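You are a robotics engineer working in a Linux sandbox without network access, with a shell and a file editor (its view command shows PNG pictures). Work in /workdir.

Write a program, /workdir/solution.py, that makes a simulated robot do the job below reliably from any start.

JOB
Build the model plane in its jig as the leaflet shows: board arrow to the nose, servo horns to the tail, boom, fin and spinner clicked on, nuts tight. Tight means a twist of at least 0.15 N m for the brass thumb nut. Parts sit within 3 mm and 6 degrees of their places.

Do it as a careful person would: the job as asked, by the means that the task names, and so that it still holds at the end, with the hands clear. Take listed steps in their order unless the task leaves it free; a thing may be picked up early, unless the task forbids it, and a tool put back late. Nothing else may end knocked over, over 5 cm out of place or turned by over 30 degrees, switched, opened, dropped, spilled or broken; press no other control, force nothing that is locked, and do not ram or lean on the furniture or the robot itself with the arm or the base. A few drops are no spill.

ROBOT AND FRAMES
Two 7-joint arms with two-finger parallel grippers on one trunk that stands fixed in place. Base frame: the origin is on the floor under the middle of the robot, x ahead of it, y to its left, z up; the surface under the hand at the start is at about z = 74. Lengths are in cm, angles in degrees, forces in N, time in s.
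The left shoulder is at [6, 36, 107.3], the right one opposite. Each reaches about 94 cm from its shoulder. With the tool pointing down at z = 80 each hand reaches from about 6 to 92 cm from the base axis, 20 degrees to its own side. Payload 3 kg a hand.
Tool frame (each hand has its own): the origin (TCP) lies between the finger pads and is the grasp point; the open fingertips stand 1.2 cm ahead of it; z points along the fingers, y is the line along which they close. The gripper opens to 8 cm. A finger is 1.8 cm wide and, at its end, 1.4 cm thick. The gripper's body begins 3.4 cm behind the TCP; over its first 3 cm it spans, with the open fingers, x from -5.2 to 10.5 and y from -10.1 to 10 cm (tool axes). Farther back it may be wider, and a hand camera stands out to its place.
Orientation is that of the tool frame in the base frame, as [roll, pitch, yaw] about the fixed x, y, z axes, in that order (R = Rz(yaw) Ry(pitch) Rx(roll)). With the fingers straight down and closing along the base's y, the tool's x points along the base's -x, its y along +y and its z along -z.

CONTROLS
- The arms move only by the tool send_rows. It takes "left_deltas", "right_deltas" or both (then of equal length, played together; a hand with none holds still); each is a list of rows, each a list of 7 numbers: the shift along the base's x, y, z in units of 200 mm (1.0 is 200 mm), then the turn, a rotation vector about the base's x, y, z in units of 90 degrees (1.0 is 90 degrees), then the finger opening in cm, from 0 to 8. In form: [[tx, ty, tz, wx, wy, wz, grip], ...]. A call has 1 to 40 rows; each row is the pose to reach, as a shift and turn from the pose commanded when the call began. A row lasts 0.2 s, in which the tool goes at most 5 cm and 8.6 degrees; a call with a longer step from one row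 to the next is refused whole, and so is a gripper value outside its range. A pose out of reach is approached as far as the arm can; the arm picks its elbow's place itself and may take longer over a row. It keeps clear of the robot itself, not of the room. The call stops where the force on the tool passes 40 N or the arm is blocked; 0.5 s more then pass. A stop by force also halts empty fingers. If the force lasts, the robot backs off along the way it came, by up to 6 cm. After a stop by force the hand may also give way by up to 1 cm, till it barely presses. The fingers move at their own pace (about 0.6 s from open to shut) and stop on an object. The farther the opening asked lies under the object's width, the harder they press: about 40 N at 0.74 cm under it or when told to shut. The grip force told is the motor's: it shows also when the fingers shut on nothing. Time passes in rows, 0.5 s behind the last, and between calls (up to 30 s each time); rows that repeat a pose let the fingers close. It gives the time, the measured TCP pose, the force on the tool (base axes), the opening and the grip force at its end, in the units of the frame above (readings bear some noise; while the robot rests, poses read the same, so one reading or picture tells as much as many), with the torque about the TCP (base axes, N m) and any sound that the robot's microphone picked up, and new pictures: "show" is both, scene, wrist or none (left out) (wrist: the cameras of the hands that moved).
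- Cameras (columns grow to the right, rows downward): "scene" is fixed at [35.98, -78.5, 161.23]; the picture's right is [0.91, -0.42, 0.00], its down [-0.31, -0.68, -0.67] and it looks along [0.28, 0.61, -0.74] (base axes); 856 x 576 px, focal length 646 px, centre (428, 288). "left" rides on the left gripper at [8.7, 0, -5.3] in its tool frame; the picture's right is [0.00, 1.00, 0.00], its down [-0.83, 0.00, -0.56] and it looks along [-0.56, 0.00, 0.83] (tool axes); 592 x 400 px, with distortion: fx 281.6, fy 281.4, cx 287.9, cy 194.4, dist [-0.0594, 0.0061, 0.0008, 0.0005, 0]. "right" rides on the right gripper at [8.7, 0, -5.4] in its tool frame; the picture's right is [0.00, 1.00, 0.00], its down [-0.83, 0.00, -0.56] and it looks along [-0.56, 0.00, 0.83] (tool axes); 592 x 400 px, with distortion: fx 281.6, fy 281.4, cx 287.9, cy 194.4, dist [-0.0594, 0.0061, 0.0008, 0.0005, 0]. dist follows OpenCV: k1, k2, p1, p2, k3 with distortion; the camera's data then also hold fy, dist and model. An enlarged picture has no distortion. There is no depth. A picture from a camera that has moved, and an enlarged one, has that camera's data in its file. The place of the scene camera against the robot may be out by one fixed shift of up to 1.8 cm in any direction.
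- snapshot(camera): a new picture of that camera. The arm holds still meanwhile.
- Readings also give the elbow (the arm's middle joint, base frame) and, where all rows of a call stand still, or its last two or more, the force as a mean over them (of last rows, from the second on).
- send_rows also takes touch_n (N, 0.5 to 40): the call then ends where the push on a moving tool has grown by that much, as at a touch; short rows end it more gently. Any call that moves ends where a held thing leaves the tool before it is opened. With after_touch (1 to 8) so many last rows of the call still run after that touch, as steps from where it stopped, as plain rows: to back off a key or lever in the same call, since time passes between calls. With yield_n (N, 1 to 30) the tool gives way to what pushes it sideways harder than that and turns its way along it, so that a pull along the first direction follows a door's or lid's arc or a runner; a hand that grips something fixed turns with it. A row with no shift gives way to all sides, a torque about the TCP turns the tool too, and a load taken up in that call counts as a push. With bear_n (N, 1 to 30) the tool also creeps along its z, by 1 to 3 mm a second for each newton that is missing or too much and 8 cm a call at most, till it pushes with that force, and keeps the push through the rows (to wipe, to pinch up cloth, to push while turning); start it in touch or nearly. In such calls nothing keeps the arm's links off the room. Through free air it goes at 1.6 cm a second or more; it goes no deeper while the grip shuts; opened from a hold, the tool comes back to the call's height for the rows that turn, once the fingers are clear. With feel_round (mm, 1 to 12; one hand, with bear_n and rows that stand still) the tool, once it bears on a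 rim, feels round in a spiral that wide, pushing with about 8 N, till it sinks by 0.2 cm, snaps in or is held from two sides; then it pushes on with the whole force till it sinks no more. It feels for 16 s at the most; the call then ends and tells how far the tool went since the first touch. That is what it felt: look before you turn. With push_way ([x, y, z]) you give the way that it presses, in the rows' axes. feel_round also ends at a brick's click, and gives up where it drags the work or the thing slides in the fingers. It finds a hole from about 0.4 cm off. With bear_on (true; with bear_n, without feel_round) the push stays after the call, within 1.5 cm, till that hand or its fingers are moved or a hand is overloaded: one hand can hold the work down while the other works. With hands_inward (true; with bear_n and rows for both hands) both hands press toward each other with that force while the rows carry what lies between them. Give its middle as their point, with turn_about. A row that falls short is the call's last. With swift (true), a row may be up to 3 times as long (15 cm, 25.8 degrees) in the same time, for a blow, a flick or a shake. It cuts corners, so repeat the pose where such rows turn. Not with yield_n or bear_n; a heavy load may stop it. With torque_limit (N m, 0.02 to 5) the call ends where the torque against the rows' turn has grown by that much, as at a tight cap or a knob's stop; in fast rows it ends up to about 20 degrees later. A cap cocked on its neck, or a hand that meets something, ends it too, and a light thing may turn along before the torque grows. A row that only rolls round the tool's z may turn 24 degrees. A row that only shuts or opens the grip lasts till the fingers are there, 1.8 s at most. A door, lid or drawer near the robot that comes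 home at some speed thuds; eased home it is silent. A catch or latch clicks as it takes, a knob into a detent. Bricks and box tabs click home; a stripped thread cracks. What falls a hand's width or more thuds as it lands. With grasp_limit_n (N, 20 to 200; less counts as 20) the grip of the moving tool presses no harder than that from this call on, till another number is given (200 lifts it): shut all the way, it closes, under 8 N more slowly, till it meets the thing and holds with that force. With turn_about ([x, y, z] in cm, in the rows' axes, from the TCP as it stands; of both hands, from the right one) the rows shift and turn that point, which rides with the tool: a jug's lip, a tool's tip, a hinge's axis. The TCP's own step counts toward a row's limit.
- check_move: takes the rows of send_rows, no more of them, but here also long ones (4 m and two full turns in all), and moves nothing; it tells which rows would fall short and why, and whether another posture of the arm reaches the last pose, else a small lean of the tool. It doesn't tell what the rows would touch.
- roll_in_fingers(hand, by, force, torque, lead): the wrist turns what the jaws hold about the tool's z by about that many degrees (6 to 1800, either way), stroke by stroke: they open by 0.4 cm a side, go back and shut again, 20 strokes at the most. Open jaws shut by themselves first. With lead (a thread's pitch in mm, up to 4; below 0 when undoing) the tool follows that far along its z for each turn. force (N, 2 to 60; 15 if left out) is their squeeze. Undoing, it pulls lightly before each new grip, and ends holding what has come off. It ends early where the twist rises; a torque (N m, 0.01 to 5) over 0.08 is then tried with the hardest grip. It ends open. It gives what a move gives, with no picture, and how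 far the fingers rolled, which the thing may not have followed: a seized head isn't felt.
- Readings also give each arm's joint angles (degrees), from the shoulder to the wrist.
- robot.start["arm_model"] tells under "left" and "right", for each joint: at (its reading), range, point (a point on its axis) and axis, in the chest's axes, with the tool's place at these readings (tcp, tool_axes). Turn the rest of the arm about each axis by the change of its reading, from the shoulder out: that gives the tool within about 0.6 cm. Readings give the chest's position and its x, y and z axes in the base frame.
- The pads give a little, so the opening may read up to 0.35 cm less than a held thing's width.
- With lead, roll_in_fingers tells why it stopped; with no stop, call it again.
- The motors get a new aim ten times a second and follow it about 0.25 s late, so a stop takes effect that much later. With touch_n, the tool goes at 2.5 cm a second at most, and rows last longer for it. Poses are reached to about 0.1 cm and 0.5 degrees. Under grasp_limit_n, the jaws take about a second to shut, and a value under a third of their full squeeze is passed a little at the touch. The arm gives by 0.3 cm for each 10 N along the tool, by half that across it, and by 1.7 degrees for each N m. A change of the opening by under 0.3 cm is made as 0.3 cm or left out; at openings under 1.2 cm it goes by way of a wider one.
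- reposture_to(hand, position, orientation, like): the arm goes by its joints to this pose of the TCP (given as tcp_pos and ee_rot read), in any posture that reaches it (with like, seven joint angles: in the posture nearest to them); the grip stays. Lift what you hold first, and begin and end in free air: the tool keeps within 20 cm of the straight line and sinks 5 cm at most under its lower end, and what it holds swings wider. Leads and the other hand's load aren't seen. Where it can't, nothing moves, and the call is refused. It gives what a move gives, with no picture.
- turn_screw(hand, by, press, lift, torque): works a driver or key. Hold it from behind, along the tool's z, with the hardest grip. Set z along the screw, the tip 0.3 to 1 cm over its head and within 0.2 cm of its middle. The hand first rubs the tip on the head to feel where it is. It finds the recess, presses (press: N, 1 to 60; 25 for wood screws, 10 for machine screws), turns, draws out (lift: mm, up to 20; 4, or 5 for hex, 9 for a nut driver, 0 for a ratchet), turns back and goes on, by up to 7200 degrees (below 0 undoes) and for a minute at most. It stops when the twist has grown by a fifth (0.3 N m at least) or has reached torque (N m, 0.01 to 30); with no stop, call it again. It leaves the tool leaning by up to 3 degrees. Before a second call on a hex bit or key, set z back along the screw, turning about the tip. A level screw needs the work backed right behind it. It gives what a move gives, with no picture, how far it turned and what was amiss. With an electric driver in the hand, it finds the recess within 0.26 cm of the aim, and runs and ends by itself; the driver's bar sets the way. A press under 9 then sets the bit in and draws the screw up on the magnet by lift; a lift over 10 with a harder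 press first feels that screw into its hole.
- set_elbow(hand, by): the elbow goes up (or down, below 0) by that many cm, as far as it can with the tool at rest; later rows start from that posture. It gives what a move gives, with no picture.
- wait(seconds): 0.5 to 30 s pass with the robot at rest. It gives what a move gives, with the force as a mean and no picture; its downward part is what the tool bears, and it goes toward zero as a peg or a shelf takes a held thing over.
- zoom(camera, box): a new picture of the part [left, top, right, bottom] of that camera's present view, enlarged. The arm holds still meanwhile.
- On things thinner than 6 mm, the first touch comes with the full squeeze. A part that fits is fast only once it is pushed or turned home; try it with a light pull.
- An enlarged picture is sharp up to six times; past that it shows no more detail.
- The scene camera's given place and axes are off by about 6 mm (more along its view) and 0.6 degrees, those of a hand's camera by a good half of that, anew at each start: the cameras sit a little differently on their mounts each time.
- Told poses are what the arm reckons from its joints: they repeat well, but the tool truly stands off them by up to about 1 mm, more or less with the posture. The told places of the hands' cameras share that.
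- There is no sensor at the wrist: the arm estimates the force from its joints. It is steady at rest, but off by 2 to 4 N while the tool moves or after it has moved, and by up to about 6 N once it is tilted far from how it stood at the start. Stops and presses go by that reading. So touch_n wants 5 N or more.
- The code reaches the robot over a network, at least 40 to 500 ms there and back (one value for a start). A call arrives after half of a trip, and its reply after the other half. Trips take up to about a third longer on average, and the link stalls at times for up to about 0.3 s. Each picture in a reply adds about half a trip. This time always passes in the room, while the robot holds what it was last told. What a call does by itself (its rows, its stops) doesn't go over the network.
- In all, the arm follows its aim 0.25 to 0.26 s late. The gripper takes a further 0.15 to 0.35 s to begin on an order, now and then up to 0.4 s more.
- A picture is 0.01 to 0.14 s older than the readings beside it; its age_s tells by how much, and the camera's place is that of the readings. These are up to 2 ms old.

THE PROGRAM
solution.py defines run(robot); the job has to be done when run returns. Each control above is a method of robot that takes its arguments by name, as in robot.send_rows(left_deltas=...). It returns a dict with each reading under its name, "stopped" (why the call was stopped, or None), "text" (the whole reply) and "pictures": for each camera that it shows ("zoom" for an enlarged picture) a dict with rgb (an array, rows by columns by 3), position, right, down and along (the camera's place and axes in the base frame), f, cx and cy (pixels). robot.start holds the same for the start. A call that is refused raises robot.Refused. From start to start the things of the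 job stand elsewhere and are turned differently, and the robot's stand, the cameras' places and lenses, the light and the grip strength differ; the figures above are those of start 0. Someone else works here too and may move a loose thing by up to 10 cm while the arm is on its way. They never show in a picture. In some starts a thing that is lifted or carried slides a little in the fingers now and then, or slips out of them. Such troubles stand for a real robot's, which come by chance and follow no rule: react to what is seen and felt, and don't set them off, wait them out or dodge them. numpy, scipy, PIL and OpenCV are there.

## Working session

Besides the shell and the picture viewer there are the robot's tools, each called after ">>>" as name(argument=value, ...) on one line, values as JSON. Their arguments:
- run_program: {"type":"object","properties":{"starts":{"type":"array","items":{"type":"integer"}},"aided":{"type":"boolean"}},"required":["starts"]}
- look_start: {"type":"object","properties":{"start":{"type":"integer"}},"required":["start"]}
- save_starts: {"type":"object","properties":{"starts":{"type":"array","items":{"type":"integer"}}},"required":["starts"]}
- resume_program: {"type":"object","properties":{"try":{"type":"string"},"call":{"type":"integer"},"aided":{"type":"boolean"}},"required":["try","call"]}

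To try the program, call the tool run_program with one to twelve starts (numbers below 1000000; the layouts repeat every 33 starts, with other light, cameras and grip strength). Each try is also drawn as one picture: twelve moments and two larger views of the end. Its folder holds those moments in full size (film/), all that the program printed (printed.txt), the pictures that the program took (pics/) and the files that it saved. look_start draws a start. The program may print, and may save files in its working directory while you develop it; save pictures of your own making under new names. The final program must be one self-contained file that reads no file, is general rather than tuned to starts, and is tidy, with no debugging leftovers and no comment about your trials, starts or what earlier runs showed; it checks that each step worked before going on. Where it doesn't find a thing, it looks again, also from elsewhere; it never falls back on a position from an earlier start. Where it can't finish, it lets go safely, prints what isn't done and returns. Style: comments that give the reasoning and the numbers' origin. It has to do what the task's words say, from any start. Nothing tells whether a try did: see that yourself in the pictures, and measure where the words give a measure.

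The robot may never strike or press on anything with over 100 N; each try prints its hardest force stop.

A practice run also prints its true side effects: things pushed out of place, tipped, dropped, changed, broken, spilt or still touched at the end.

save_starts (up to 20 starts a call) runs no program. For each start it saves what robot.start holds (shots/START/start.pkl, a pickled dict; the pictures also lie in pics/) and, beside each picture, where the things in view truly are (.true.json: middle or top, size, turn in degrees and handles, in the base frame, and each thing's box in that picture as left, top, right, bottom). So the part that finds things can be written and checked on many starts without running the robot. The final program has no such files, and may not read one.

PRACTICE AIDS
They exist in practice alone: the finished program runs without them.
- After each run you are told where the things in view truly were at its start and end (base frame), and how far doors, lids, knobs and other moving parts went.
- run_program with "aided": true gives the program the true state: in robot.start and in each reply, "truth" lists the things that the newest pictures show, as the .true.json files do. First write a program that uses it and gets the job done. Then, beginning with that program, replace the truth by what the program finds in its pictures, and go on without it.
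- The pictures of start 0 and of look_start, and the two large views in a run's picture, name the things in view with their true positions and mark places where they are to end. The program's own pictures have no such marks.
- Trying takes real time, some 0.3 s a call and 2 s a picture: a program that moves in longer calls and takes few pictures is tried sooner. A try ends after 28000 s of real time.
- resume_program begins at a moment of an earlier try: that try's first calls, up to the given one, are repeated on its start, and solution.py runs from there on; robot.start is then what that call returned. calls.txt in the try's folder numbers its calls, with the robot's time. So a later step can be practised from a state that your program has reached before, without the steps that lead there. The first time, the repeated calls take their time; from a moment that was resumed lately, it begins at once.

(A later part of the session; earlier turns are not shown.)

View /workdir/view/a.png

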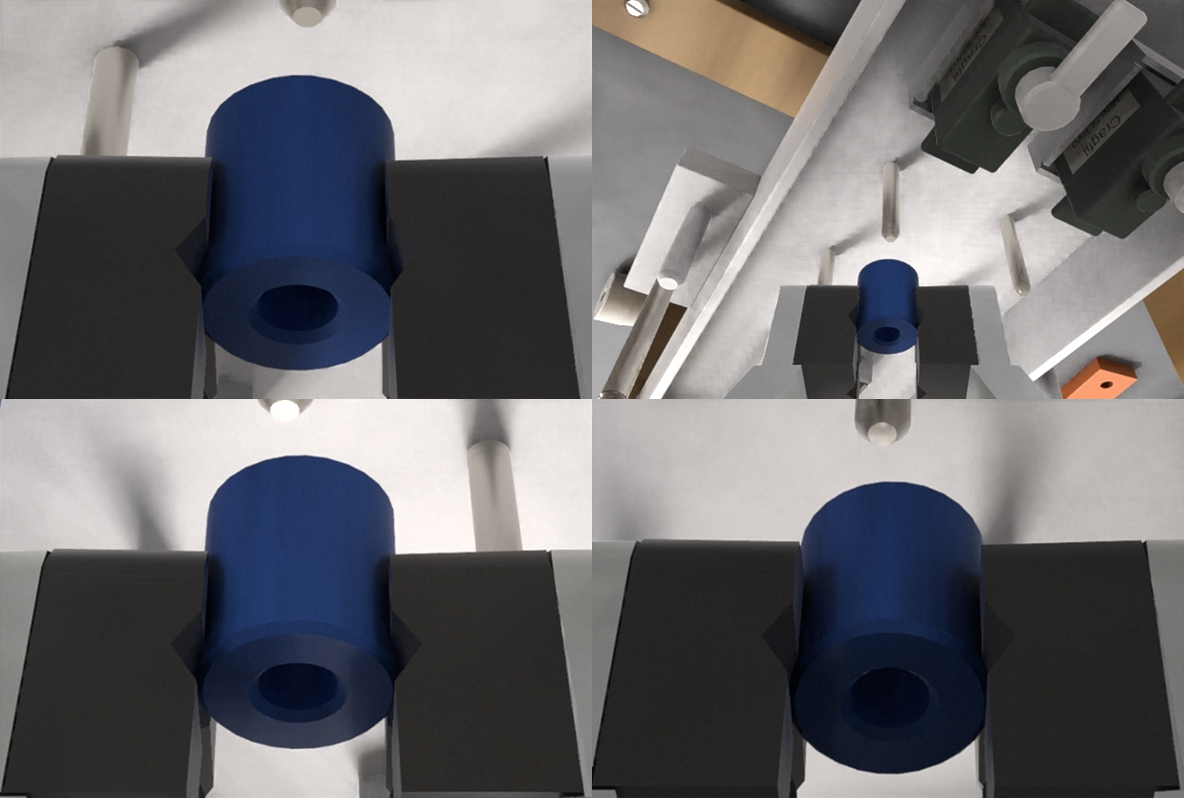

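```bash
cd /workdir && ls . src dev bak runs && wc -l src/*.py dev/*.py && cat src/a_geom.py src/b_kit.py
```

```text
.:
bak
dev
pics
runs
shots
solution.py
src
start0
view

bak:
src_2018

dev:
F23.pkl
base0.py
build.py
cal1011.pkl
cal3.pkl
cal3b.pkl
dv.py
e1.py
e2.py
e3.py
e4.py
e5.py
e6.py
e7.py
f1.py
f2.py
f3.py
fus.pkl
g1.py
g2.py
g3.py
g4.py
jig.pkl
kin0.py
l11.pkl
lg.py
lib.py
m1.py
m2.py
m3.py
m4.py
m5.py
m6.py
m7.py
m8.py
m9.py
mont.py
ms.py
parts.pkl
pv.py
q1.py
r1.py
r2.py
r3.py
rec.py
s1.py
s2.py
s3.py
s4.py
t1.py

runs:
002_start1
003_start2
004_start2
005_start2
007_start3
008_start10
008_start11
009_start10
009_start11
010_start11
011_start3
012_start44
013_start44
014_start44
015_start0
015_start1
015_start10
015_start11
015_start2
015_start3
015_start4
015_start5
015_start6
015_start7
015_start8
015_start9
016_start6
017_start0
018_start3
019_start0
020_start0
021_start0

src:
a_geom.py
b_kit.py
c_vision.py
d_find.py
d_kinds.py
e_chain.py
f_arm.py
g_grip.py
h_bench.py
i_plan.py
j_job.py
   224 src/a_geom.py
   163 src/b_kit.py
   249 src/c_vision.py
   108 src/d_find.py
   129 src/d_kinds.py
   119 src/e_chain.py
   150 src/f_arm.py
    99 src/g_grip.py
   233 src/h_bench.py
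   203 src/i_plan.py
   223 src/j_job.py
    31 dev/base0.py
     5 dev/build.py
    84 dev/dv.py
    10 dev/e1.py
    32 dev/e2.py
    73 dev/e3.py
     4 dev/e4.py
    55 dev/e5.py
    26 dev/e6.py
    27 dev/e7.py
    14 dev/f1.py
    14 dev/f2.py
     7 dev/f3.py
    15 dev/g1.py
    26 dev/g2.py
    24 dev/g3.py
    15 dev/g4.py
    21 dev/kin0.py
     8 dev/lg.py
    53 dev/lib.py
     9 dev/m1.py
    21 dev/m2.py
    21 dev/m3.py
    34 dev/m4.py
    16 dev/m5.py
    21 dev/m6.py
     7 dev/m7.py
    71 dev/m8.py
     8 dev/m9.py
    12 dev/mont.py
    13 dev/ms.py
     4 dev/pv.py
     8 dev/q1.py
    24 dev/r1.py
     7 dev/r2.py
    36 dev/r3.py
    54 dev/rec.py
    14 dev/s1.py
    23 dev/s2.py
     4 dev/s3.py
    28 dev/s4.py
     8 dev/t1.py
  2887 total
import heapq
import itertools
import time
from functools import cached_property

import cv2
import numpy as np
from scipy.spatial import ConvexHull, cKDTree
from scipy.spatial.transform import Rotation

# ----------------------------------------------------------------------------------------------
# Poses and shapes.  Lengths are in cm, angles in degrees, poses are 4 x 4 matrices.
# ----------------------------------------------------------------------------------------------

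X, Y, Z = np.eye(3)


def unit(v):
    v = np.asarray(v, float)
    return v / (np.linalg.norm(v, axis=-1, keepdims=True) + 1e-12)


def rotation(vector):
    """Rotation matrix of a rotation vector in radians."""
    return cv2.Rodrigues(np.asarray(vector, float))[0]


def spin(axis, angles):
    """Rotation matrices about one axis, for an array of angles in radians."""
    K = np.cross(np.eye(3), axis)
    return np.eye(3) + np.sin(angles)[..., None, None] * K + (1 - np.cos(angles))[..., None, None] * (K @ K)


def rotvec(R):
    return Rotation.from_matrix(R[:3, :3]).as_rotvec()


def shift(x=0.0, y=0.0, z=0.0):
    T = np.eye(4)
    T[:3, 3] = x, y, z
    return T


def turn(axis, degrees):
    T = np.eye(4)
    T[:3, :3] = rotation(np.asarray(axis, float) * np.radians(degrees))
    return T


def pose(R, p):
    T = np.eye(4)
    T[:3, :3], T[:3, 3] = R[:3, :3], p
    return T


def inv(T):
    return pose(T[:3, :3].T, -T[:3, :3].T @ T[:3, 3])


def apply(T, points):
    return np.asarray(points, float) @ T[:3, :3].T + T[:3, 3]


def nudge(v):
    """The pose for six numbers: a shift, then a rotation vector in radians."""
    return pose(rotation(v[3:]), v[:3])


def angle_between(A, B):
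    return np.degrees(np.arccos(np.clip((np.trace(A[:3, :3].T @ B[:3, :3]) - 1) / 2, -1, 1)))


def blend(A, B, s):
    """The pose that lies the fraction s of the way from A to B."""
    return pose(rotation(s * rotvec(B[:3, :3] @ A[:3, :3].T)) @ A[:3, :3], A[:3, 3] + s * (B[:3, 3] - A[:3, 3]))


def ring(x, y, z, r, n=32):
    a = np.arange(n) * 2 * np.pi / n
    return np.c_[x + r * np.cos(a), y + r * np.sin(a), np.full(n, z)]


class Solid:
    """A convex body, given by its corners, with the name of its colour."""

    def __init__(self, points, paint, traced=True):
        self.hull = ConvexHull(np.asarray(points, float))
        self.points = self.hull.points[self.hull.vertices]
        _, first, self.face = np.unique(self.hull.equations.round(4) + 0.0, axis=0, return_index=True,
                                        return_inverse=True)
        self.planes = self.hull.equations[first]
        self.paint, self.traced = paint, traced

    def edges(self):
        """Each edge as its two ends and the normals of the two faces that meet in it."""
        hull, face = self.hull, self.face.ravel()
        for i, neighbours in enumerate(hull.neighbors):
            for k, j in enumerate(neighbours):
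                if i < j and face[i] != face[j]:
                    a, b = hull.points[np.delete(hull.simplices[i], k)]
                    yield a, b, hull.equations[i, :3], hull.equations[j, :3]


def box(x0, x1, y0, y1, z0, z1, paint, radius=0.0, traced=True):
    """A block, with its edges rounded to that radius."""
    if not radius:
        return Solid(list(itertools.product((x0, x1), (y0, y1), (z0, z1))), paint, traced)
    low, high = np.minimum([x0, y0, z0], [x1, y1, z1]), np.maximum([x0, y0, z0], [x1, y1, z1])
    octant = unit([v for v in itertools.product(range(5), repeat=3) if sum(v) == 4])
    signs = np.array(list(itertools.product((-1, 1), repeat=3)))
    return Solid(np.vstack([np.where(s > 0, high - radius, low + radius) + radius * s * octant for s in signs]),
                 paint, traced)


def lathe(x, y, profile, paint, n=32, frame=None, traced=True):
    """A round body about an upright axis, from (height, radius) pairs."""
    points = np.vstack([ring(x, y, z, r, n) for z, r in profile])
    return Solid(points if frame is None else apply(frame, points), paint, traced)


def slab(outline, z0, z1, paint, frame=None, traced=True):
    points = np.array([(x, y, z) for x, y in outline for z in (z0, z1)], float)
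    return Solid(points if frame is None else apply(frame, points), paint, traced)


def mark(outline, z, paint, frame=None, up=1):
    """A flat patch on a face: a label, a stripe or the mouth of a hole."""
    points = np.array([(p[0], p[1], z) for p in outline], float)
    frame = np.eye(4) if frame is None else frame
    return apply(frame, points), up * frame[:3, 2], paint


def hole(x, y, z, r, frame=None, up=1):
    return mark(ring(x, y, z, r, 20), z, "hole", frame, up)


def rectangle(x0, x1, y0, y1):
    return [(x0, y0), (x1, y0), (x1, y1), (x0, y1)]


class Shape:
    """A thing made of convex solids and flat marks, with its edges cut into short pieces."""

    def __init__(self, solids, marks=(), step=0.08, slack=0.03):
        self.solids, self.marks, self.slack = list(solids), list(marks), slack
        self.planes = np.vstack([s.planes for s in self.solids])
        self.starts = np.cumsum([0] + [len(s.planes) for s in self.solids[:-1]])
        self.points = np.vstack([s.points for s in self.solids])
        low, high = self.points.min(0), self.points.max(0)
        self.middle, self.size = (low + high) / 2, high - low
        self.radius = np.linalg.norm(self.points - self.middle, axis=1).max()
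        edges = [(*e, i) for i, s in enumerate(self.solids) if s.traced for e in s.edges()]
        edges += [(a, b, normal, normal, -1) for points, normal, _ in self.marks
                  for a, b in zip(points, np.roll(points, 1, 0))]
        self.at = np.zeros((0, 3))
        if edges:
            self._cut(*(np.array(column) for column in zip(*edges)), step)

    def _cut(self, a, b, n1, n2, owner, step):
        length = np.linalg.norm(b - a, axis=1)
        count = np.ceil(length / step).astype(int)
        i = np.repeat(np.arange(len(a)), count)
        s = (np.arange(len(i)) - np.repeat(np.cumsum(count) - count, count) + 0.5) / count[i]
        at, n1, n2 = a[i] + s[:, None] * (b - a)[i], n1[i], n2[i]
        # Where another solid lies on one of its faces, an edge is a seam or a soft inner corner.
        seam = (self.depth(at + 0.004 * n1 - 0.004 * unit(n2 - n1 * np.sum(n1 * n2, 1, keepdims=True))) > 0) \
            | (self.depth(at + 0.004 * n2 - 0.004 * unit(n1 - n2 * np.sum(n1 * n2, 1, keepdims=True))) > 0)
        keep = ~seam
        self.at, self.n1, self.n2, i = at[keep], n1[keep], n2[keep], i[keep]
        self.along, self.length, self.owner = unit(b - a)[i], (length / count)[i], owner[i]
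        # Faces that meet at under 28 degrees stand for a curved surface: only its outline shows.
        self.smooth = (np.sum(self.n1 * self.n2, 1) > 0.88) & (self.owner >= 0)

    def surface(self, spacing):
        """Points strewn evenly over the outside, with their normals and paints."""
        points, normals, paints = [], [], []
        for solid in self.solids:
            a, b, c = solid.hull.points[solid.hull.simplices].transpose(1, 0, 2)
            area = np.cumsum(np.linalg.norm(np.cross(b - a, c - a), axis=1)) / 2
            k = np.arange(np.ceil(area[-1] / spacing ** 2)) + 0.5
            i = np.searchsorted(area, k / len(k) * area[-1])
            # Steps by the powers of the plastic number fill a square without clumps.
            uv = k[:, None] * (0.754878, 0.569840) % 1
            uv = np.where(uv.sum(1, keepdims=True) > 1, 1 - uv, uv)
            points.append(a[i] + uv[:, :1] * (b - a)[i] + uv[:, 1:] * (c - a)[i])
            normals.append(solid.hull.equations[i, :3])
            paints += [solid.paint] * len(i)
        points, normals, paints = np.vstack(points), np.vstack(normals), np.array(paints, object)
        for outline, normal, paint in self.marks:
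            flat = np.delete(np.arange(3), np.abs(normal).argmax())
            for i in np.flatnonzero((np.abs((points - outline[0]) @ normal) < 0.01) & (normals @ normal > 0.9)):
                if cv2.pointPolygonTest(outline[:, flat].astype(np.float32), tuple(points[i, flat]), False) >= 0:
                    paints[i] = paint
        outside = self.depth(points + 0.02 * normals) < 0
        return points[outside], normals[outside], paints[outside]

    @cached_property
    def cloud(self):
        """Points on faces and edges, close enough that no corner of a finger slips far between them."""
        points = np.vstack([self.points, self.at, self.surface(max(0.3, self.radius / 40))[0]])
        return points[np.unique(np.floor(points / 0.3), axis=0, return_index=True)[1]]

    def depth(self, points):
        """How deep each point lies in the shape; negative outside, and then never an overestimate of the gap."""
        out = np.empty(len(points))
        for k in range(0, len(points), 2000):
            heights = points[k:k + 2000] @ self.planes[:, :3].T + self.planes[:, 3]
            out[k:k + 2000] = -np.maximum.reduceat(heights, self.starts, axis=1).min(1)
        return out

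    def hides(self, eye, points, grown=-0.012):
        """Which points the shape, grown by that much, hides from the eye (all in the shape's frame)."""
        rays = points - eye
        s = np.clip((self.middle - eye) @ rays.T / np.sum(rays * rays, 1), 0, 1)
        near = np.flatnonzero(np.linalg.norm(eye + s[:, None] * rays - self.middle, axis=1) < self.radius + grown + 0.1)
        hidden = np.zeros(len(points), bool)
        if len(near):
            slope = (rays[near] @ self.planes[:, :3].T).astype(np.float32)
            slope[slope == 0] = 1e-9
            t = -(self.planes[:, :3] @ eye + self.planes[:, 3] - grown).astype(np.float32) / slope
            enter = np.maximum.reduceat(np.where(slope < 0, t, 0), self.starts, axis=1)
            leave = np.minimum.reduceat(np.where(slope > 0, t, 1), self.starts, axis=1)
            hidden[near] = (np.maximum(enter, 0) < np.minimum(leave, 1)).any(1)
        return hidden


# ----------------------------------------------------------------------------------------------
# The kit.  All sizes were measured by fitting these shapes to enlarged pictures from several sides.
# The plane's frame has its origin on the table under the tray's middle, x to the nose, y to port.
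# A part's own axes are the plane's when it is mounted; motor, propeller and spinner have z along the shaft.
# ----------------------------------------------------------------------------------------------

SIDES = (-1, 1)
FLOOR, PAD_TOP, SHAFT_Z = 6.85, 7.325, 8.75


def peg(x, y, r, z0, z1, paint="white"):
    return lathe(x, y, [(z0, r), (z1 - 0.15, r), (z1, r - 0.1)], paint, 16)


def pocket(x, y, a, b, top):
    """Four walls with a lead-in, round an opening of half sizes a and b."""
    walls = []
    for k in range(4):
        near, wide = (a, b + 0.27) if k % 2 == 0 else (b, a)
        section = ((near, FLOOR), (near + 0.27, FLOOR), (near + 0.27, top), (near + 0.12, top), (near, top - 0.19))
        walls.append(Solid(apply(shift(x, y) @ turn(Z, 90 * k), [(u, v, z) for v in (-wide, wide) for u, z in section]),
                           "white"))
    return walls


def fuselage_shape():
    solids = [box(-12.9, 12.9, -4.4, 4.4, 6.58, FLOOR, "white", traced=False),
              box(-17.4, -13, -1.2, 1.2, 6.58, PAD_TOP, "white"),
              box(13, 16, -2.3, 2.3, 6.58, FLOOR, "white"),
              box(14.83, 15.76, -0.69, 0.69, FLOOR, 7.32, "white"),
              box(12.7, 13, -2.0, 2.0, 9.13, 9.95, "white"),
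              *pocket(-10.4, 0, 1.15, 2.05, 7.45), *pocket(9.2, 0, 3.15, 1.55, 7.65)]
    for s in SIDES:
        solids += [box(-13, 13, s * 4.22, s * 4.5, 6.58, 9.13, "white"),
                   box(s * 12.72, s * 13, -4.22, 4.22, 6.58, 9.13, "white"),
                   box(0.31, 5.5, s * 4.5, s * 6.5, 6.58, PAD_TOP, "white"),
                   box(12.7, 13.96, s * 2.0, s * 2.3, FLOOR, 9.95, "white"),
                   box(13.58, 13.96, s * 1.49, s * 2.0, FLOOR, 9.95, "white"),
                   peg(1.8, s * 1.8, 0.2, FLOOR, 9.255), peg(-1.8, s * 1.8, 0.2, FLOOR, 9.255),
                   peg(1.6, s * 5.5, 0.3, PAD_TOP, 9.3), peg(4.0, s * 5.5, 0.29, PAD_TOP, 12.16),
                   peg(-15.21 + s, 0, 0.3, PAD_TOP, 8.95), *pocket(-5.8, s * 1.7, 1.45, 0.71, 7.85)]
    return Shape(solids, step=0.12)


def jig_shape():
    solids = [box(-30, 14, -3, 3, 0, 0.75, "wood"), box(-0.8, 2.2, -14.6, 14.6, 0, 0.74, "wood"),
              box(-29.4, -28.2, -1.6, 1.6, 0.75, 7.3, "wood"), box(-16, -14.8, -1.2, 1.2, 0.75, 6.58, "wood")]
    for s in SIDES:
        solids += [box(-0.8, 2.2, s * 13.4, s * 14.6, 0.74, 7.3, "wood"),
                   box(s * 11.6, s * 12.8, -5.2, 5.2, 0.75, 6.58, "wood")]
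        for t in SIDES:
            solids += [box(s * 11.6, s * 12.8, t * 4.5, t * 5.2, 6.58, 7.66, "wood"),
                       box(s * 12.8, s * 13.6, t * 2.8, t * 4.2, 5.2, 7.66, "wood")]
    return Shape(solids, step=0.2)


def through(places, top, r):
    """Both mouths of holes that go right through."""
    return [hole(x, y, z, r, up=up) for x, y in places for z, up in ((top, 1), (0, -1))]


def sheet(root, tip, z0, z1, frame=None):
    """A cardboard panel and its black leading edge, from (trailing x, leading x, span) at root and tip."""
    (t0, l0, y0), (t1, l1, y1) = root, tip
    along = unit([l1 - l0, y1 - y0])
    inward = 0.78 * np.sign(y1 - y0) * np.array([-along[1], along[0]])
    strip = [(l0, y0), (l1, y1), tuple(np.array([l1, y1]) + inward), (l0 - 0.78 / abs(along[1]), y0)]
    marks = [mark(strip, z, "black", frame, up) for z, up in ((z1, 1), (z0, -1))]
    return slab([(t0, y0), (l0, y0), (l1, y1), (t1, y1)], z0, z1, "card", frame), marks


def wing_shape(s, paint):
    panel, marks = sheet((-6.2, 2.65, s * 0.9), (-5.68, -0.87, s * 13.55), 0, 0.3)
    tip = [(-5.77, s * 11.22), (-1.17, s * 11.22), (-1.8, s * 13.55), (-5.68, s * 13.55)]
    return Shape([box(-2.4, 2.4, -0.9, 0.9, 0, 3.0, "grey"), panel],
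                 marks + [mark(tip, 0.3, paint)] + through([(-1.2, 0), (1.2, 0)], 3.0, 0.34), step=0.12)


def tailplane_shape():
    (a, marks_a), (b, marks_b) = (sheet((-2.61, 2.66, s * 0.8), (-2.61, 0.27, s * 7.61), 0, 0.3) for s in SIDES)
    return Shape([box(-2.2, 2.2, -0.8, 0.8, 0, 1.2, "grey"), a, b],
                 marks_a + marks_b + through([(-1.2, 0), (1.2, 0)], 1.2, 0.3), step=0.1)


def fin_shape():
    panel, marks = sheet((-2.2, 2.22, 1.4), (-3.0, -0.76, 8.0), -0.15, 0.15, turn(X, 90))
    return Shape([box(-2.2, 2.2, -0.9, 0.9, 0, 1.4, "grey"), panel],
                 marks + [hole(s * 1.2, 0, 0, 0.3, up=-1) for s in SIDES])


def boom_shape():
    return Shape([box(-2, 2, -1, 1, 0, 2, "orange"), box(-11.42, -2, -0.7, 0.7, 0, 1.4, "orange"),
                  box(-15.8, -11.42, -1, 1, 0, 1.4, "orange")]
                 + [peg(-13.6 + 1.2 * s, 0, 0.25, 1.4, 3.8, "orange") for s in SIDES],
                 through([(-1, 0), (1, 0)], 2, 0.34), step=0.1)


def board_shape():
    arrow = [(-0.18, -0.3), (0.92, -0.3), (0.92, -0.9), (2.32, 0), (0.92, 0.9), (0.92, 0.3), (-0.18, 0.3)]
    return Shape([box(-2.5, 2.5, -2.5, 2.5, 0, 0.16, "mint"), box(-1.7, -0.5, -0.6, 0.6, 0.16, 0.28, "black")]
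                 + [box(-1.1, 1.1, s * 2.0, s * 2.5, 0.16, 1.1, "black") for s in SIDES],
                 [mark(arrow, 0.16, "red")] + through([(1.8 * s, 1.8 * t) for s in SIDES for t in SIDES], 0.16, 0.255))


def servo_shape():
    return Shape([box(-1.4, 1.4, -0.65, 0.65, 0, 2.6, "slate"), box(-1.95, 1.95, -0.64, 0.64, 1.85, 2.05, "slate"),
                  lathe(-0.7, 0, [(2.6, 0.62), (3.0, 0.62)], "slate"), lathe(0.1, 0, [(2.6, 0.3), (2.9, 0.3)], "slate"),
                  lathe(-0.7, 0, [(3.0, 0.45), (3.58, 0.45)], "white"), box(-2.48, -0.7, -0.28, 0.28, 3.36, 3.55, "white")],
                 [mark(rectangle(-1, 1, 0.6, 1.5), s * 0.65, "white", turn(X, 90), s) for s in SIDES], step=0.06)


def motor_shape():
    return Shape([box(-1.9, 1.9, -1.9, 1.9, 0, 0.4, "black"), lathe(0, 0, [(0.4, 1.4), (2.82, 1.4), (3.0, 1.2)], "red"),
                  lathe(0, 0, [(3.0, 0.6), (3.35, 0.6)], "steel"), peg(0, 0, 0.25, 3.35, 5.48, "steel")])


def propeller_shape():
    # Stations along a blade: radius, half chord, and how far the twist lifts one edge.
    stations = [(0.65, 0.4, 0.18), (1.6, 0.6, 0.27), (2.8, 0.82, 0.34), (4.0, 0.85, 0.29), (5.3, 0.74, 0.21),
                (6.5, 0.55, 0.13), (7.1, 0.39, 0.07), (7.58, 0.1, 0.02)]
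    solids = [lathe(0, 0, [(0, 0.75), (1, 0.75)], "black")]
    for s in SIDES:
        solids += [Solid([(s * x, s * e * w, 0.52 + e * lift + t) for x, w, lift in pair for e in SIDES
                          for t in (-0.03, 0.03)], "yellow" if pair[0][0] > 6 else "black")
                   for pair in zip(stations, stations[1:])]
    return Shape(solids, through([(0, 0)], 1, 0.29))


def spinner_shape():
    profile = [(0, 1.1), (1.16, 1.1), (1.7, 1.01), (2.2, 0.8), (2.6, 0.52), (2.8, 0.28), (2.88, 0.05)]
    return Shape([lathe(0, 0, profile, "white")], [hole(0, 0, 0, 0.29, up=-1)], step=0.05)


def nut_shape():
    return Shape([lathe(0, 0, [(0.3, 1.22), (1.27, 1.22)], "brass"), lathe(0, 0, [(0, 0.7), (0.3, 0.7)], "brass")],
                 through([(0, 0)], 1.27, 0.35), step=0.05)


def spacer_shape():
    return Shape([lathe(0, 0, [(0, 0.6), (1.27, 0.6)], "blue")], through([(0, 0)], 1.27, 0.24), step=0.04)


def battery_shape():
    return Shape([box(-3.1, 3.1, -1.5, 1.5, 0, 2.2, "yellow", 0.25)],
                 [mark(rectangle(-2.22, 2.22, -1.11, 1.11), 2.2, "label")])


def receiver_shape():
    return Shape([box(-1.1, 1.1, -2, 2, 0, 1.8, "purple", 0.15)])


def bridge_shape():
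    return Shape([box(-1.3, 1.3, -6.7, 6.7, 0, 0.79, "orange")], through([(0, -5.5), (0, 5.5)], 0.79, 0.36))


FUSELAGE, JIG = fuselage_shape(), jig_shape()
SIDEWAYS = turn(Z, 90) @ turn(X, 90)
# The leaflet is an A3 sheet that leans back by 32 degrees on a stand; its origin is the middle of its foot.
LEAFLET = Shape([slab([(0, 0), (15.74, 25.19), (18.5, 0)], -21, 21, "white", SIDEWAYS)], step=0.3)
# What may stand on the next bench, which begins 55 cm ahead of the tray's middle.
NEXT_BENCH = Shape([box(58, 80, -40, 45, 0, 7, "blue"), box(58, 80, 15, 45, 7, 28, "blue")], step=1.0)
```

```bash
cd /workdir && cat src/c_vision.py
```

```text
# ----------------------------------------------------------------------------------------------
# Pictures, and fitting a shape's edges to them.
# ----------------------------------------------------------------------------------------------

# Colours against the bare table's (which counts as grey of value 1): hue and its tolerance in degrees,
# then the spans of saturation and value.  Taken from the parts' pixels under different lights.
PAINTS = {"white": (0, 180, -1, 0.2, 1.27, 99), "black": (0, 180, -1, 2, 0, 0.42), "slate": (0, 180, -1, 0.22, 0.25, 0.78),
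          "grey": (0, 180, -1, 0.22, 0.3, 0.88), "yellow": (47, 9, 0.5, 2, 0.3, 99), "brass": (46, 10, 0.42, 2, 0.2, 99),
          "orange": (19, 8, 0.42, 2, 0.3, 99), "red": (0, 11, 0.42, 2, 0.25, 99), "card": (31, 8, 0.24, 0.54, 0.6, 99),
          "wood": (32, 10, 0.26, 0.7, 0.25, 99), "purple": (262, 20, 0.17, 2, 0.3, 99), "blue": (221, 17, 0.35, 2, 0.25, 99),
          "mint": (135, 28, 0.11, 0.4, 0.8, 99), "green": (138, 22, 0.36, 2, 0.3, 99)}


def ramp(value, edge, width):
    return np.clip((value - edge) / width + 0.5, 0, 1)


class Camera:
    """What is known about one camera: how it sits against its told place, and how it shows the table's grey."""

    def __init__(self):
        self.error, self.cast = np.eye(4), None


class Picture:
    """One picture as from a plain pinhole camera.  T is the camera's pose: x right, y down, z ahead."""

    def __init__(self, data, camera, hand=()):
        rgb = np.ascontiguousarray(data["rgb"][:, :, :3])
        self.height, self.width = rgb.shape[:2]
        # The told centre counts from the picture's corner, OpenCV from the first pixel's middle.
        self.f, self.centre = float(data["f"]), np.array([data["cx"], data["cy"]], float) - 0.5
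        if data.get("dist") is not None:
            K = np.array([[self.f, 0, self.centre[0]], [0, data.get("fy", self.f), self.centre[1]], [0, 0, 1]])
            plain = K.copy()
            plain[1, 1] = self.f
            maps = cv2.initUndistortRectifyMap(K, np.array(data["dist"], float), None, plain,
                                               (self.width, self.height), cv2.CV_32FC1)
            rgb = cv2.remap(rgb, *maps, cv2.INTER_CUBIC, borderMode=cv2.BORDER_REPLICATE)
        self.rgb, self.camera, self.hand = rgb, camera, list(hand)
        axes = np.array([data["right"], data["down"], data["along"]], float).T
        self.told = pose(Rotation.from_matrix(axes).as_matrix(), data["position"])

    @property
    def T(self):
        return self.told @ self.camera.error

    @property
    def eye(self):
        return self.T[:3, 3]

    @cached_property
    def smooth(self):
        return cv2.GaussianBlur(self.rgb.astype(np.float32), (0, 0), 0.8)

    def scale(self, point):
        """Pixels to the cm at that point."""
        return self.f / max(apply(inv(self.T), point)[2], 3)

    def pixels(self, local):
        """Where points given in the camera's frame show."""
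        return self.centre + self.f * local[..., :2] / np.maximum(local[..., 2:], 1e-3)

    def project(self, points):
        return self.pixels(apply(inv(self.T), points))

    def inside(self, uv, border=0):
        return (uv[..., 0] >= border) & (uv[..., 0] <= self.width - 1 - border) \
            & (uv[..., 1] >= border) & (uv[..., 1] <= self.height - 1 - border)

    def on_level(self, uv, z):
        """The points at height z that show at these pixels."""
        uv = np.asarray(uv, float)
        rays = np.concatenate([(uv - self.centre) / self.f, np.ones(uv.shape[:-1] + (1,))], -1) @ self.T[:3, :3].T
        return self.eye + rays * (z - self.eye[2]) / np.minimum(rays[..., 2:], -1e-3)

    def covered(self, things, grown=0):
        """A mask of the pixels that these (shape, pose) pairs cover, grown by so many pixels."""
        mask = np.zeros((self.height, self.width), np.uint8)
        for shape, T in things:
            M = inv(self.T) @ T
            for solid in shape.solids:
                local = apply(M, solid.points)
                front, back = local[local[:, 2] >= 1], local[local[:, 2] < 1]
                if len(front):
                    # What reaches behind the camera is cut off 1 cm ahead of it.
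                    cuts = front[:, None] + (back - front[:, None]) * (front[:, None, 2:] - 1) / (front[:, None, 2:] - back[:, 2:])
                    uv = self.pixels(np.vstack([front, cuts.reshape(-1, 3)]))
                    cv2.fillConvexPoly(mask, cv2.convexHull((uv * 8).astype(np.int32)), 1, cv2.LINE_8, 3)
        return cv2.dilate(mask, np.ones((2 * grown + 1,) * 2, np.uint8)) > 0

    def paints(self, hidden):
        """For each paint, how well each pixel agrees with it (0 to 255).  Most of what isn't hidden is table."""
        rgb = cv2.GaussianBlur(self.rgb.astype(np.float32), (0, 0), 0.6) + 1
        few, bare = rgb[::6, ::6], ~hidden[::6, ::6] | hidden.all()
        if self.camera.cast is None:
            self.camera.cast = np.median(few[bare] / few[bare].mean(1, keepdims=True), axis=0)
        few = few / self.camera.cast
        bare &= np.ptp(few, axis=2) < 0.2 * few.max(2)
        # The table's brightness varies with shadows: take the median over a third of a radian round each pixel.
        level = np.where(bare, few.max(2), np.median(few.max(2)[bare]) if bare.any() else 128)
        if self.f < 700:
            level = cv2.medianBlur(np.clip(level, 1, 255).astype(np.uint8), int(self.f / 36) * 2 + 1)
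            level = cv2.resize(level.astype(np.float32), (self.width, self.height))[..., None]
        else:
            level = np.float32(np.median(level))
        hue, saturation, value = cv2.split(cv2.cvtColor(rgb / self.camera.cast / level, cv2.COLOR_RGB2HSV))
        return {name: (255 * ramp(tolerance, np.abs((hue - h + 180) % 360 - 180), 5 if tolerance < 180 else 1e-3)
                       * ramp(saturation, s0, 0.08) * ramp(s1, saturation, 0.08)
                       * ramp(value, v0, 0.15 * v0 + 1e-3) * ramp(v1, value, 0.15)).astype(np.uint8)
                for name, (h, tolerance, s0, s1, v0, v1) in PAINTS.items()}


class Trace:
    """The edges of a shape that should show in a picture, and the steps in colour found beside them.

    `reach` is how many pixels to either side are searched; `others` are (shape, pose) pairs that may hide it.
    """

    def __init__(self, picture, shape, T, reach, others=(), most=500, region=None):
        self.picture = picture
        M = inv(picture.T) @ T
        eye = inv(M)[:3, 3]
        rays = unit(eye - shape.at)
        c1, c2 = np.sum(shape.n1 * rays, 1), np.sum(shape.n2 * rays, 1)
        i = np.flatnonzero(np.where(shape.smooth, c1 * c2 < 0, np.maximum(c1, c2) > 0.1))
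        if region is not None:
            i = i[region(shape.at[i])]
        local = apply(M, shape.at[i])
        uv = picture.pixels(local)
        seen = (local[:, 2] > 1) & picture.inside(uv, 4)
        i, local, uv = i[seen], local[seen], uv[seen]
        tangent = picture.pixels(local + shape.along[i] @ M[:3, :3].T * shape.length[i, None]) - uv
        run = np.cumsum(np.linalg.norm(tangent, axis=1))
        spacing = max(2.5, run[-1] / (1.5 * most)) if len(run) else 1
        pick = np.flatnonzero(np.diff(np.floor(run / spacing), prepend=0) > 0)
        pick = pick[~shape.hides(eye, shape.at[i[pick]])]
        for other, place in [*others, *picture.hand]:
            N = inv(place) @ T
            pick = pick[~other.hides(apply(N, eye), apply(N, shape.at[i[pick]]), other.slack)]
        self.index = i[pick]
        self.at, self.uv, self.tangent = shape.at[self.index], uv[pick], unit(tangent[pick])
        self.outline = (c1 * c2)[self.index] < 0
        self.normal = self.tangent[:, ::-1] * (1, -1)
        self._search(int(np.ceil(reach)) + 1)

    def _search(self, reach, keep=4):
        n = len(self.at)
        self.offset, self.strength = np.zeros((n, keep)), np.zeros((n, keep))
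        if not n:
            return
        s = np.arange(-reach - 1, reach + 2)
        line = self.uv[:, None] + s[None, :, None] * self.normal[:, None]
        profile = sum(cv2.remap(self.picture.smooth, (line + k * self.tangent[:, None]).astype(np.float32), None,
                                cv2.INTER_LINEAR, borderMode=cv2.BORDER_REPLICATE) for k in (-1.5, 0, 1.5)) / 3
        step = np.linalg.norm(profile[:, 2:] - profile[:, :-2], axis=2) / (2 * np.sqrt(3))
        before, here, after = step[:, :-2], step[:, 1:-1], step[:, 2:]
        # A peak counts by how far it stands over its flanks, which leaves out soft shadows.
        padded = np.pad(step, ((0, 0), (3, 3)), mode="edge")
        flank = (padded[:, 1:-7] + padded[:, 7:-1]) / 2
        peak = np.where((here >= before) & (here > after), np.maximum(here - 0.7 * flank, 0), 0)
        best = np.argsort(-peak, axis=1)[:, :keep]
        fine = 0.5 * (before - after) / np.minimum(before - 2 * here + after, -1e-6)
        rows = np.arange(n)[:, None]
        self.offset[:, :best.shape[1]] = best - (reach - 1) + np.clip(fine[rows, best], -0.5, 0.5)
        # Grain gives steps of under 1 grey level a pixel; from about 4 on, a step is surely an edge.
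        self.strength[:, :best.shape[1]] = peak[rows, best] ** 2 / (peak[rows, best] ** 2 + 2.0 ** 2)

    def misfit(self, M, sigma):
        """For the shape at pose M in the camera's frame: each point's distance to its edge in pixels,
        how much to trust that, and the distance's derivative by the point's place in the camera's frame."""
        local = apply(M, self.at)
        moved = np.sum((self.picture.pixels(local) - self.uv) * self.normal, 1)
        gaps = self.offset - moved[:, None]
        chance = self.strength * np.exp(-0.5 * (gaps / sigma) ** 2)
        total = chance.sum(1)
        gap = (chance * gaps).sum(1) / (total + 1e-12)
        scale = self.picture.f / local[:, 2:]
        slope = np.c_[self.normal * scale, -np.sum(self.normal * local[:, :2], 1, keepdims=True) * scale / local[:, 2:]]
        return gap, total / (total + 0.25), slope

    def support(self, M, sigma=1.0):
        """For each point, how surely an edge lies within about sigma pixels of it (0 to 1)."""
        moved = np.sum((self.picture.pixels(apply(M, self.at)) - self.uv) * self.normal, 1)
        return (self.strength * np.exp(-0.5 * ((self.offset - moved[:, None]) / sigma) ** 2)).max(1)


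class Fit:
    """A shape's pose, moved so that its edges fall on those in the pictures.

    `spread` says how far off the pose T may be: three shifts and three angles, in `axes`, about `pivot`.
    `slack` is how far beside each edge to search (cm).  Afterwards `T` is the pose, `moved` the nudge that led
    to it, `covariance` that nudge's, and `support` the share of the `count` edge points that were found.
    """

    def __init__(self, shape, T, pictures, spread, slack, axes=np.eye(4), pivot=None, others=(), region=None):
        middle = apply(T, shape.middle) if pivot is None else pivot
        spread = np.r_[spread[:3], np.radians(spread[3:])]
        self.T, self.frame, self.moved, self.covariance = T, pose(axes, middle), np.zeros(6), np.diag(spread ** 2)
        self.support, self.count = 0.0, 0
        reach = slack
        while True:
            traces = [Trace(p, shape, self.T, min(reach * p.scale(middle) + 2, 70), others, region=region) for p in pictures]
            traces = [t for t in traces if len(t.at) >= 8]
            if not traces:
                return
            # The shapes are right to about 0.15 mm, and no edge is found to better than a pixel.
            floor = [max(1.0, 0.015 * t.picture.scale(middle)) for t in traces]
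            sigmas = [max(low, reach * t.picture.scale(middle) / 3) for low, t in zip(floor, traces)]
            if reach == slack:
                self.moved = self._guess(traces, sigmas, spread, slack)
                sigmas = [max(low, sigma / 2) for low, sigma in zip(floor, sigmas)]
            for _ in range(5):
                self.T = self.frame @ nudge(self.moved) @ inv(self.frame) @ T
                H, b = np.diag(spread ** -2), -self.moved / spread ** 2
                for t, sigma in zip(traces, sigmas):
                    gap, trust, J = self._slopes(t, sigma)
                    # Errors along an edge go together: a picture is worth some 40 separate measurements.
                    weight = trust * min(1, 40 / len(gap)) / (sigma / 2) ** 2
                    H += J.T @ (J * weight[:, None])
                    b += J.T @ (gap * weight)
                self.moved += np.linalg.solve(H, b)
            self.T = self.frame @ nudge(self.moved) @ inv(self.frame) @ T
            if reach < slack and sigmas == floor:
                break
            reach /= 2.5
        found = np.concatenate([t.support(inv(t.picture.T) @ self.T, 1.3 * sigma) for t, sigma in zip(traces, sigmas)])
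        self.support, self.count, self.covariance = found.mean(), len(found), np.linalg.inv(H)

    def _slopes(self, trace, sigma):
        to_camera = inv(trace.picture.T)
        gap, trust, slope = trace.misfit(to_camera @ self.T, sigma)
        slope = slope @ (to_camera @ self.frame)[:3, :3]
        return gap, trust, np.c_[slope, np.cross(apply(inv(self.frame) @ self.T, trace.at) - self.moved[:3], slope)]

    def _guess(self, traces, sigmas, spread, slack):
        """The best of many trial nudges, lest an edge be drawn to its neighbour."""
        lever = np.linalg.norm(apply(inv(self.frame) @ self.T, traces[0].at), axis=1).mean()
        size = np.minimum(spread, slack / 2 / np.array([1, 1, 1, lever, lever, lever]))
        draws = size * np.random.default_rng(0).normal(size=(600, 6)) * np.linspace(0, 1.2, 600)[:, None] ** 0.5
        score = -0.5 * np.sum((draws / spread) ** 2, 1)
        for t, sigma in zip(traces, sigmas):
            few = slice(None, None, len(t.at) // 150 + 1)
            moved = draws @ self._slopes(t, sigma)[2][few].T
            near = t.strength[few] * np.exp(-2 * ((t.offset[few] - moved[..., None]) / sigma) ** 2)
            score += near.max(2).mean(1) * min(len(t.at), 100)
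        return draws[score.argmax()]
```

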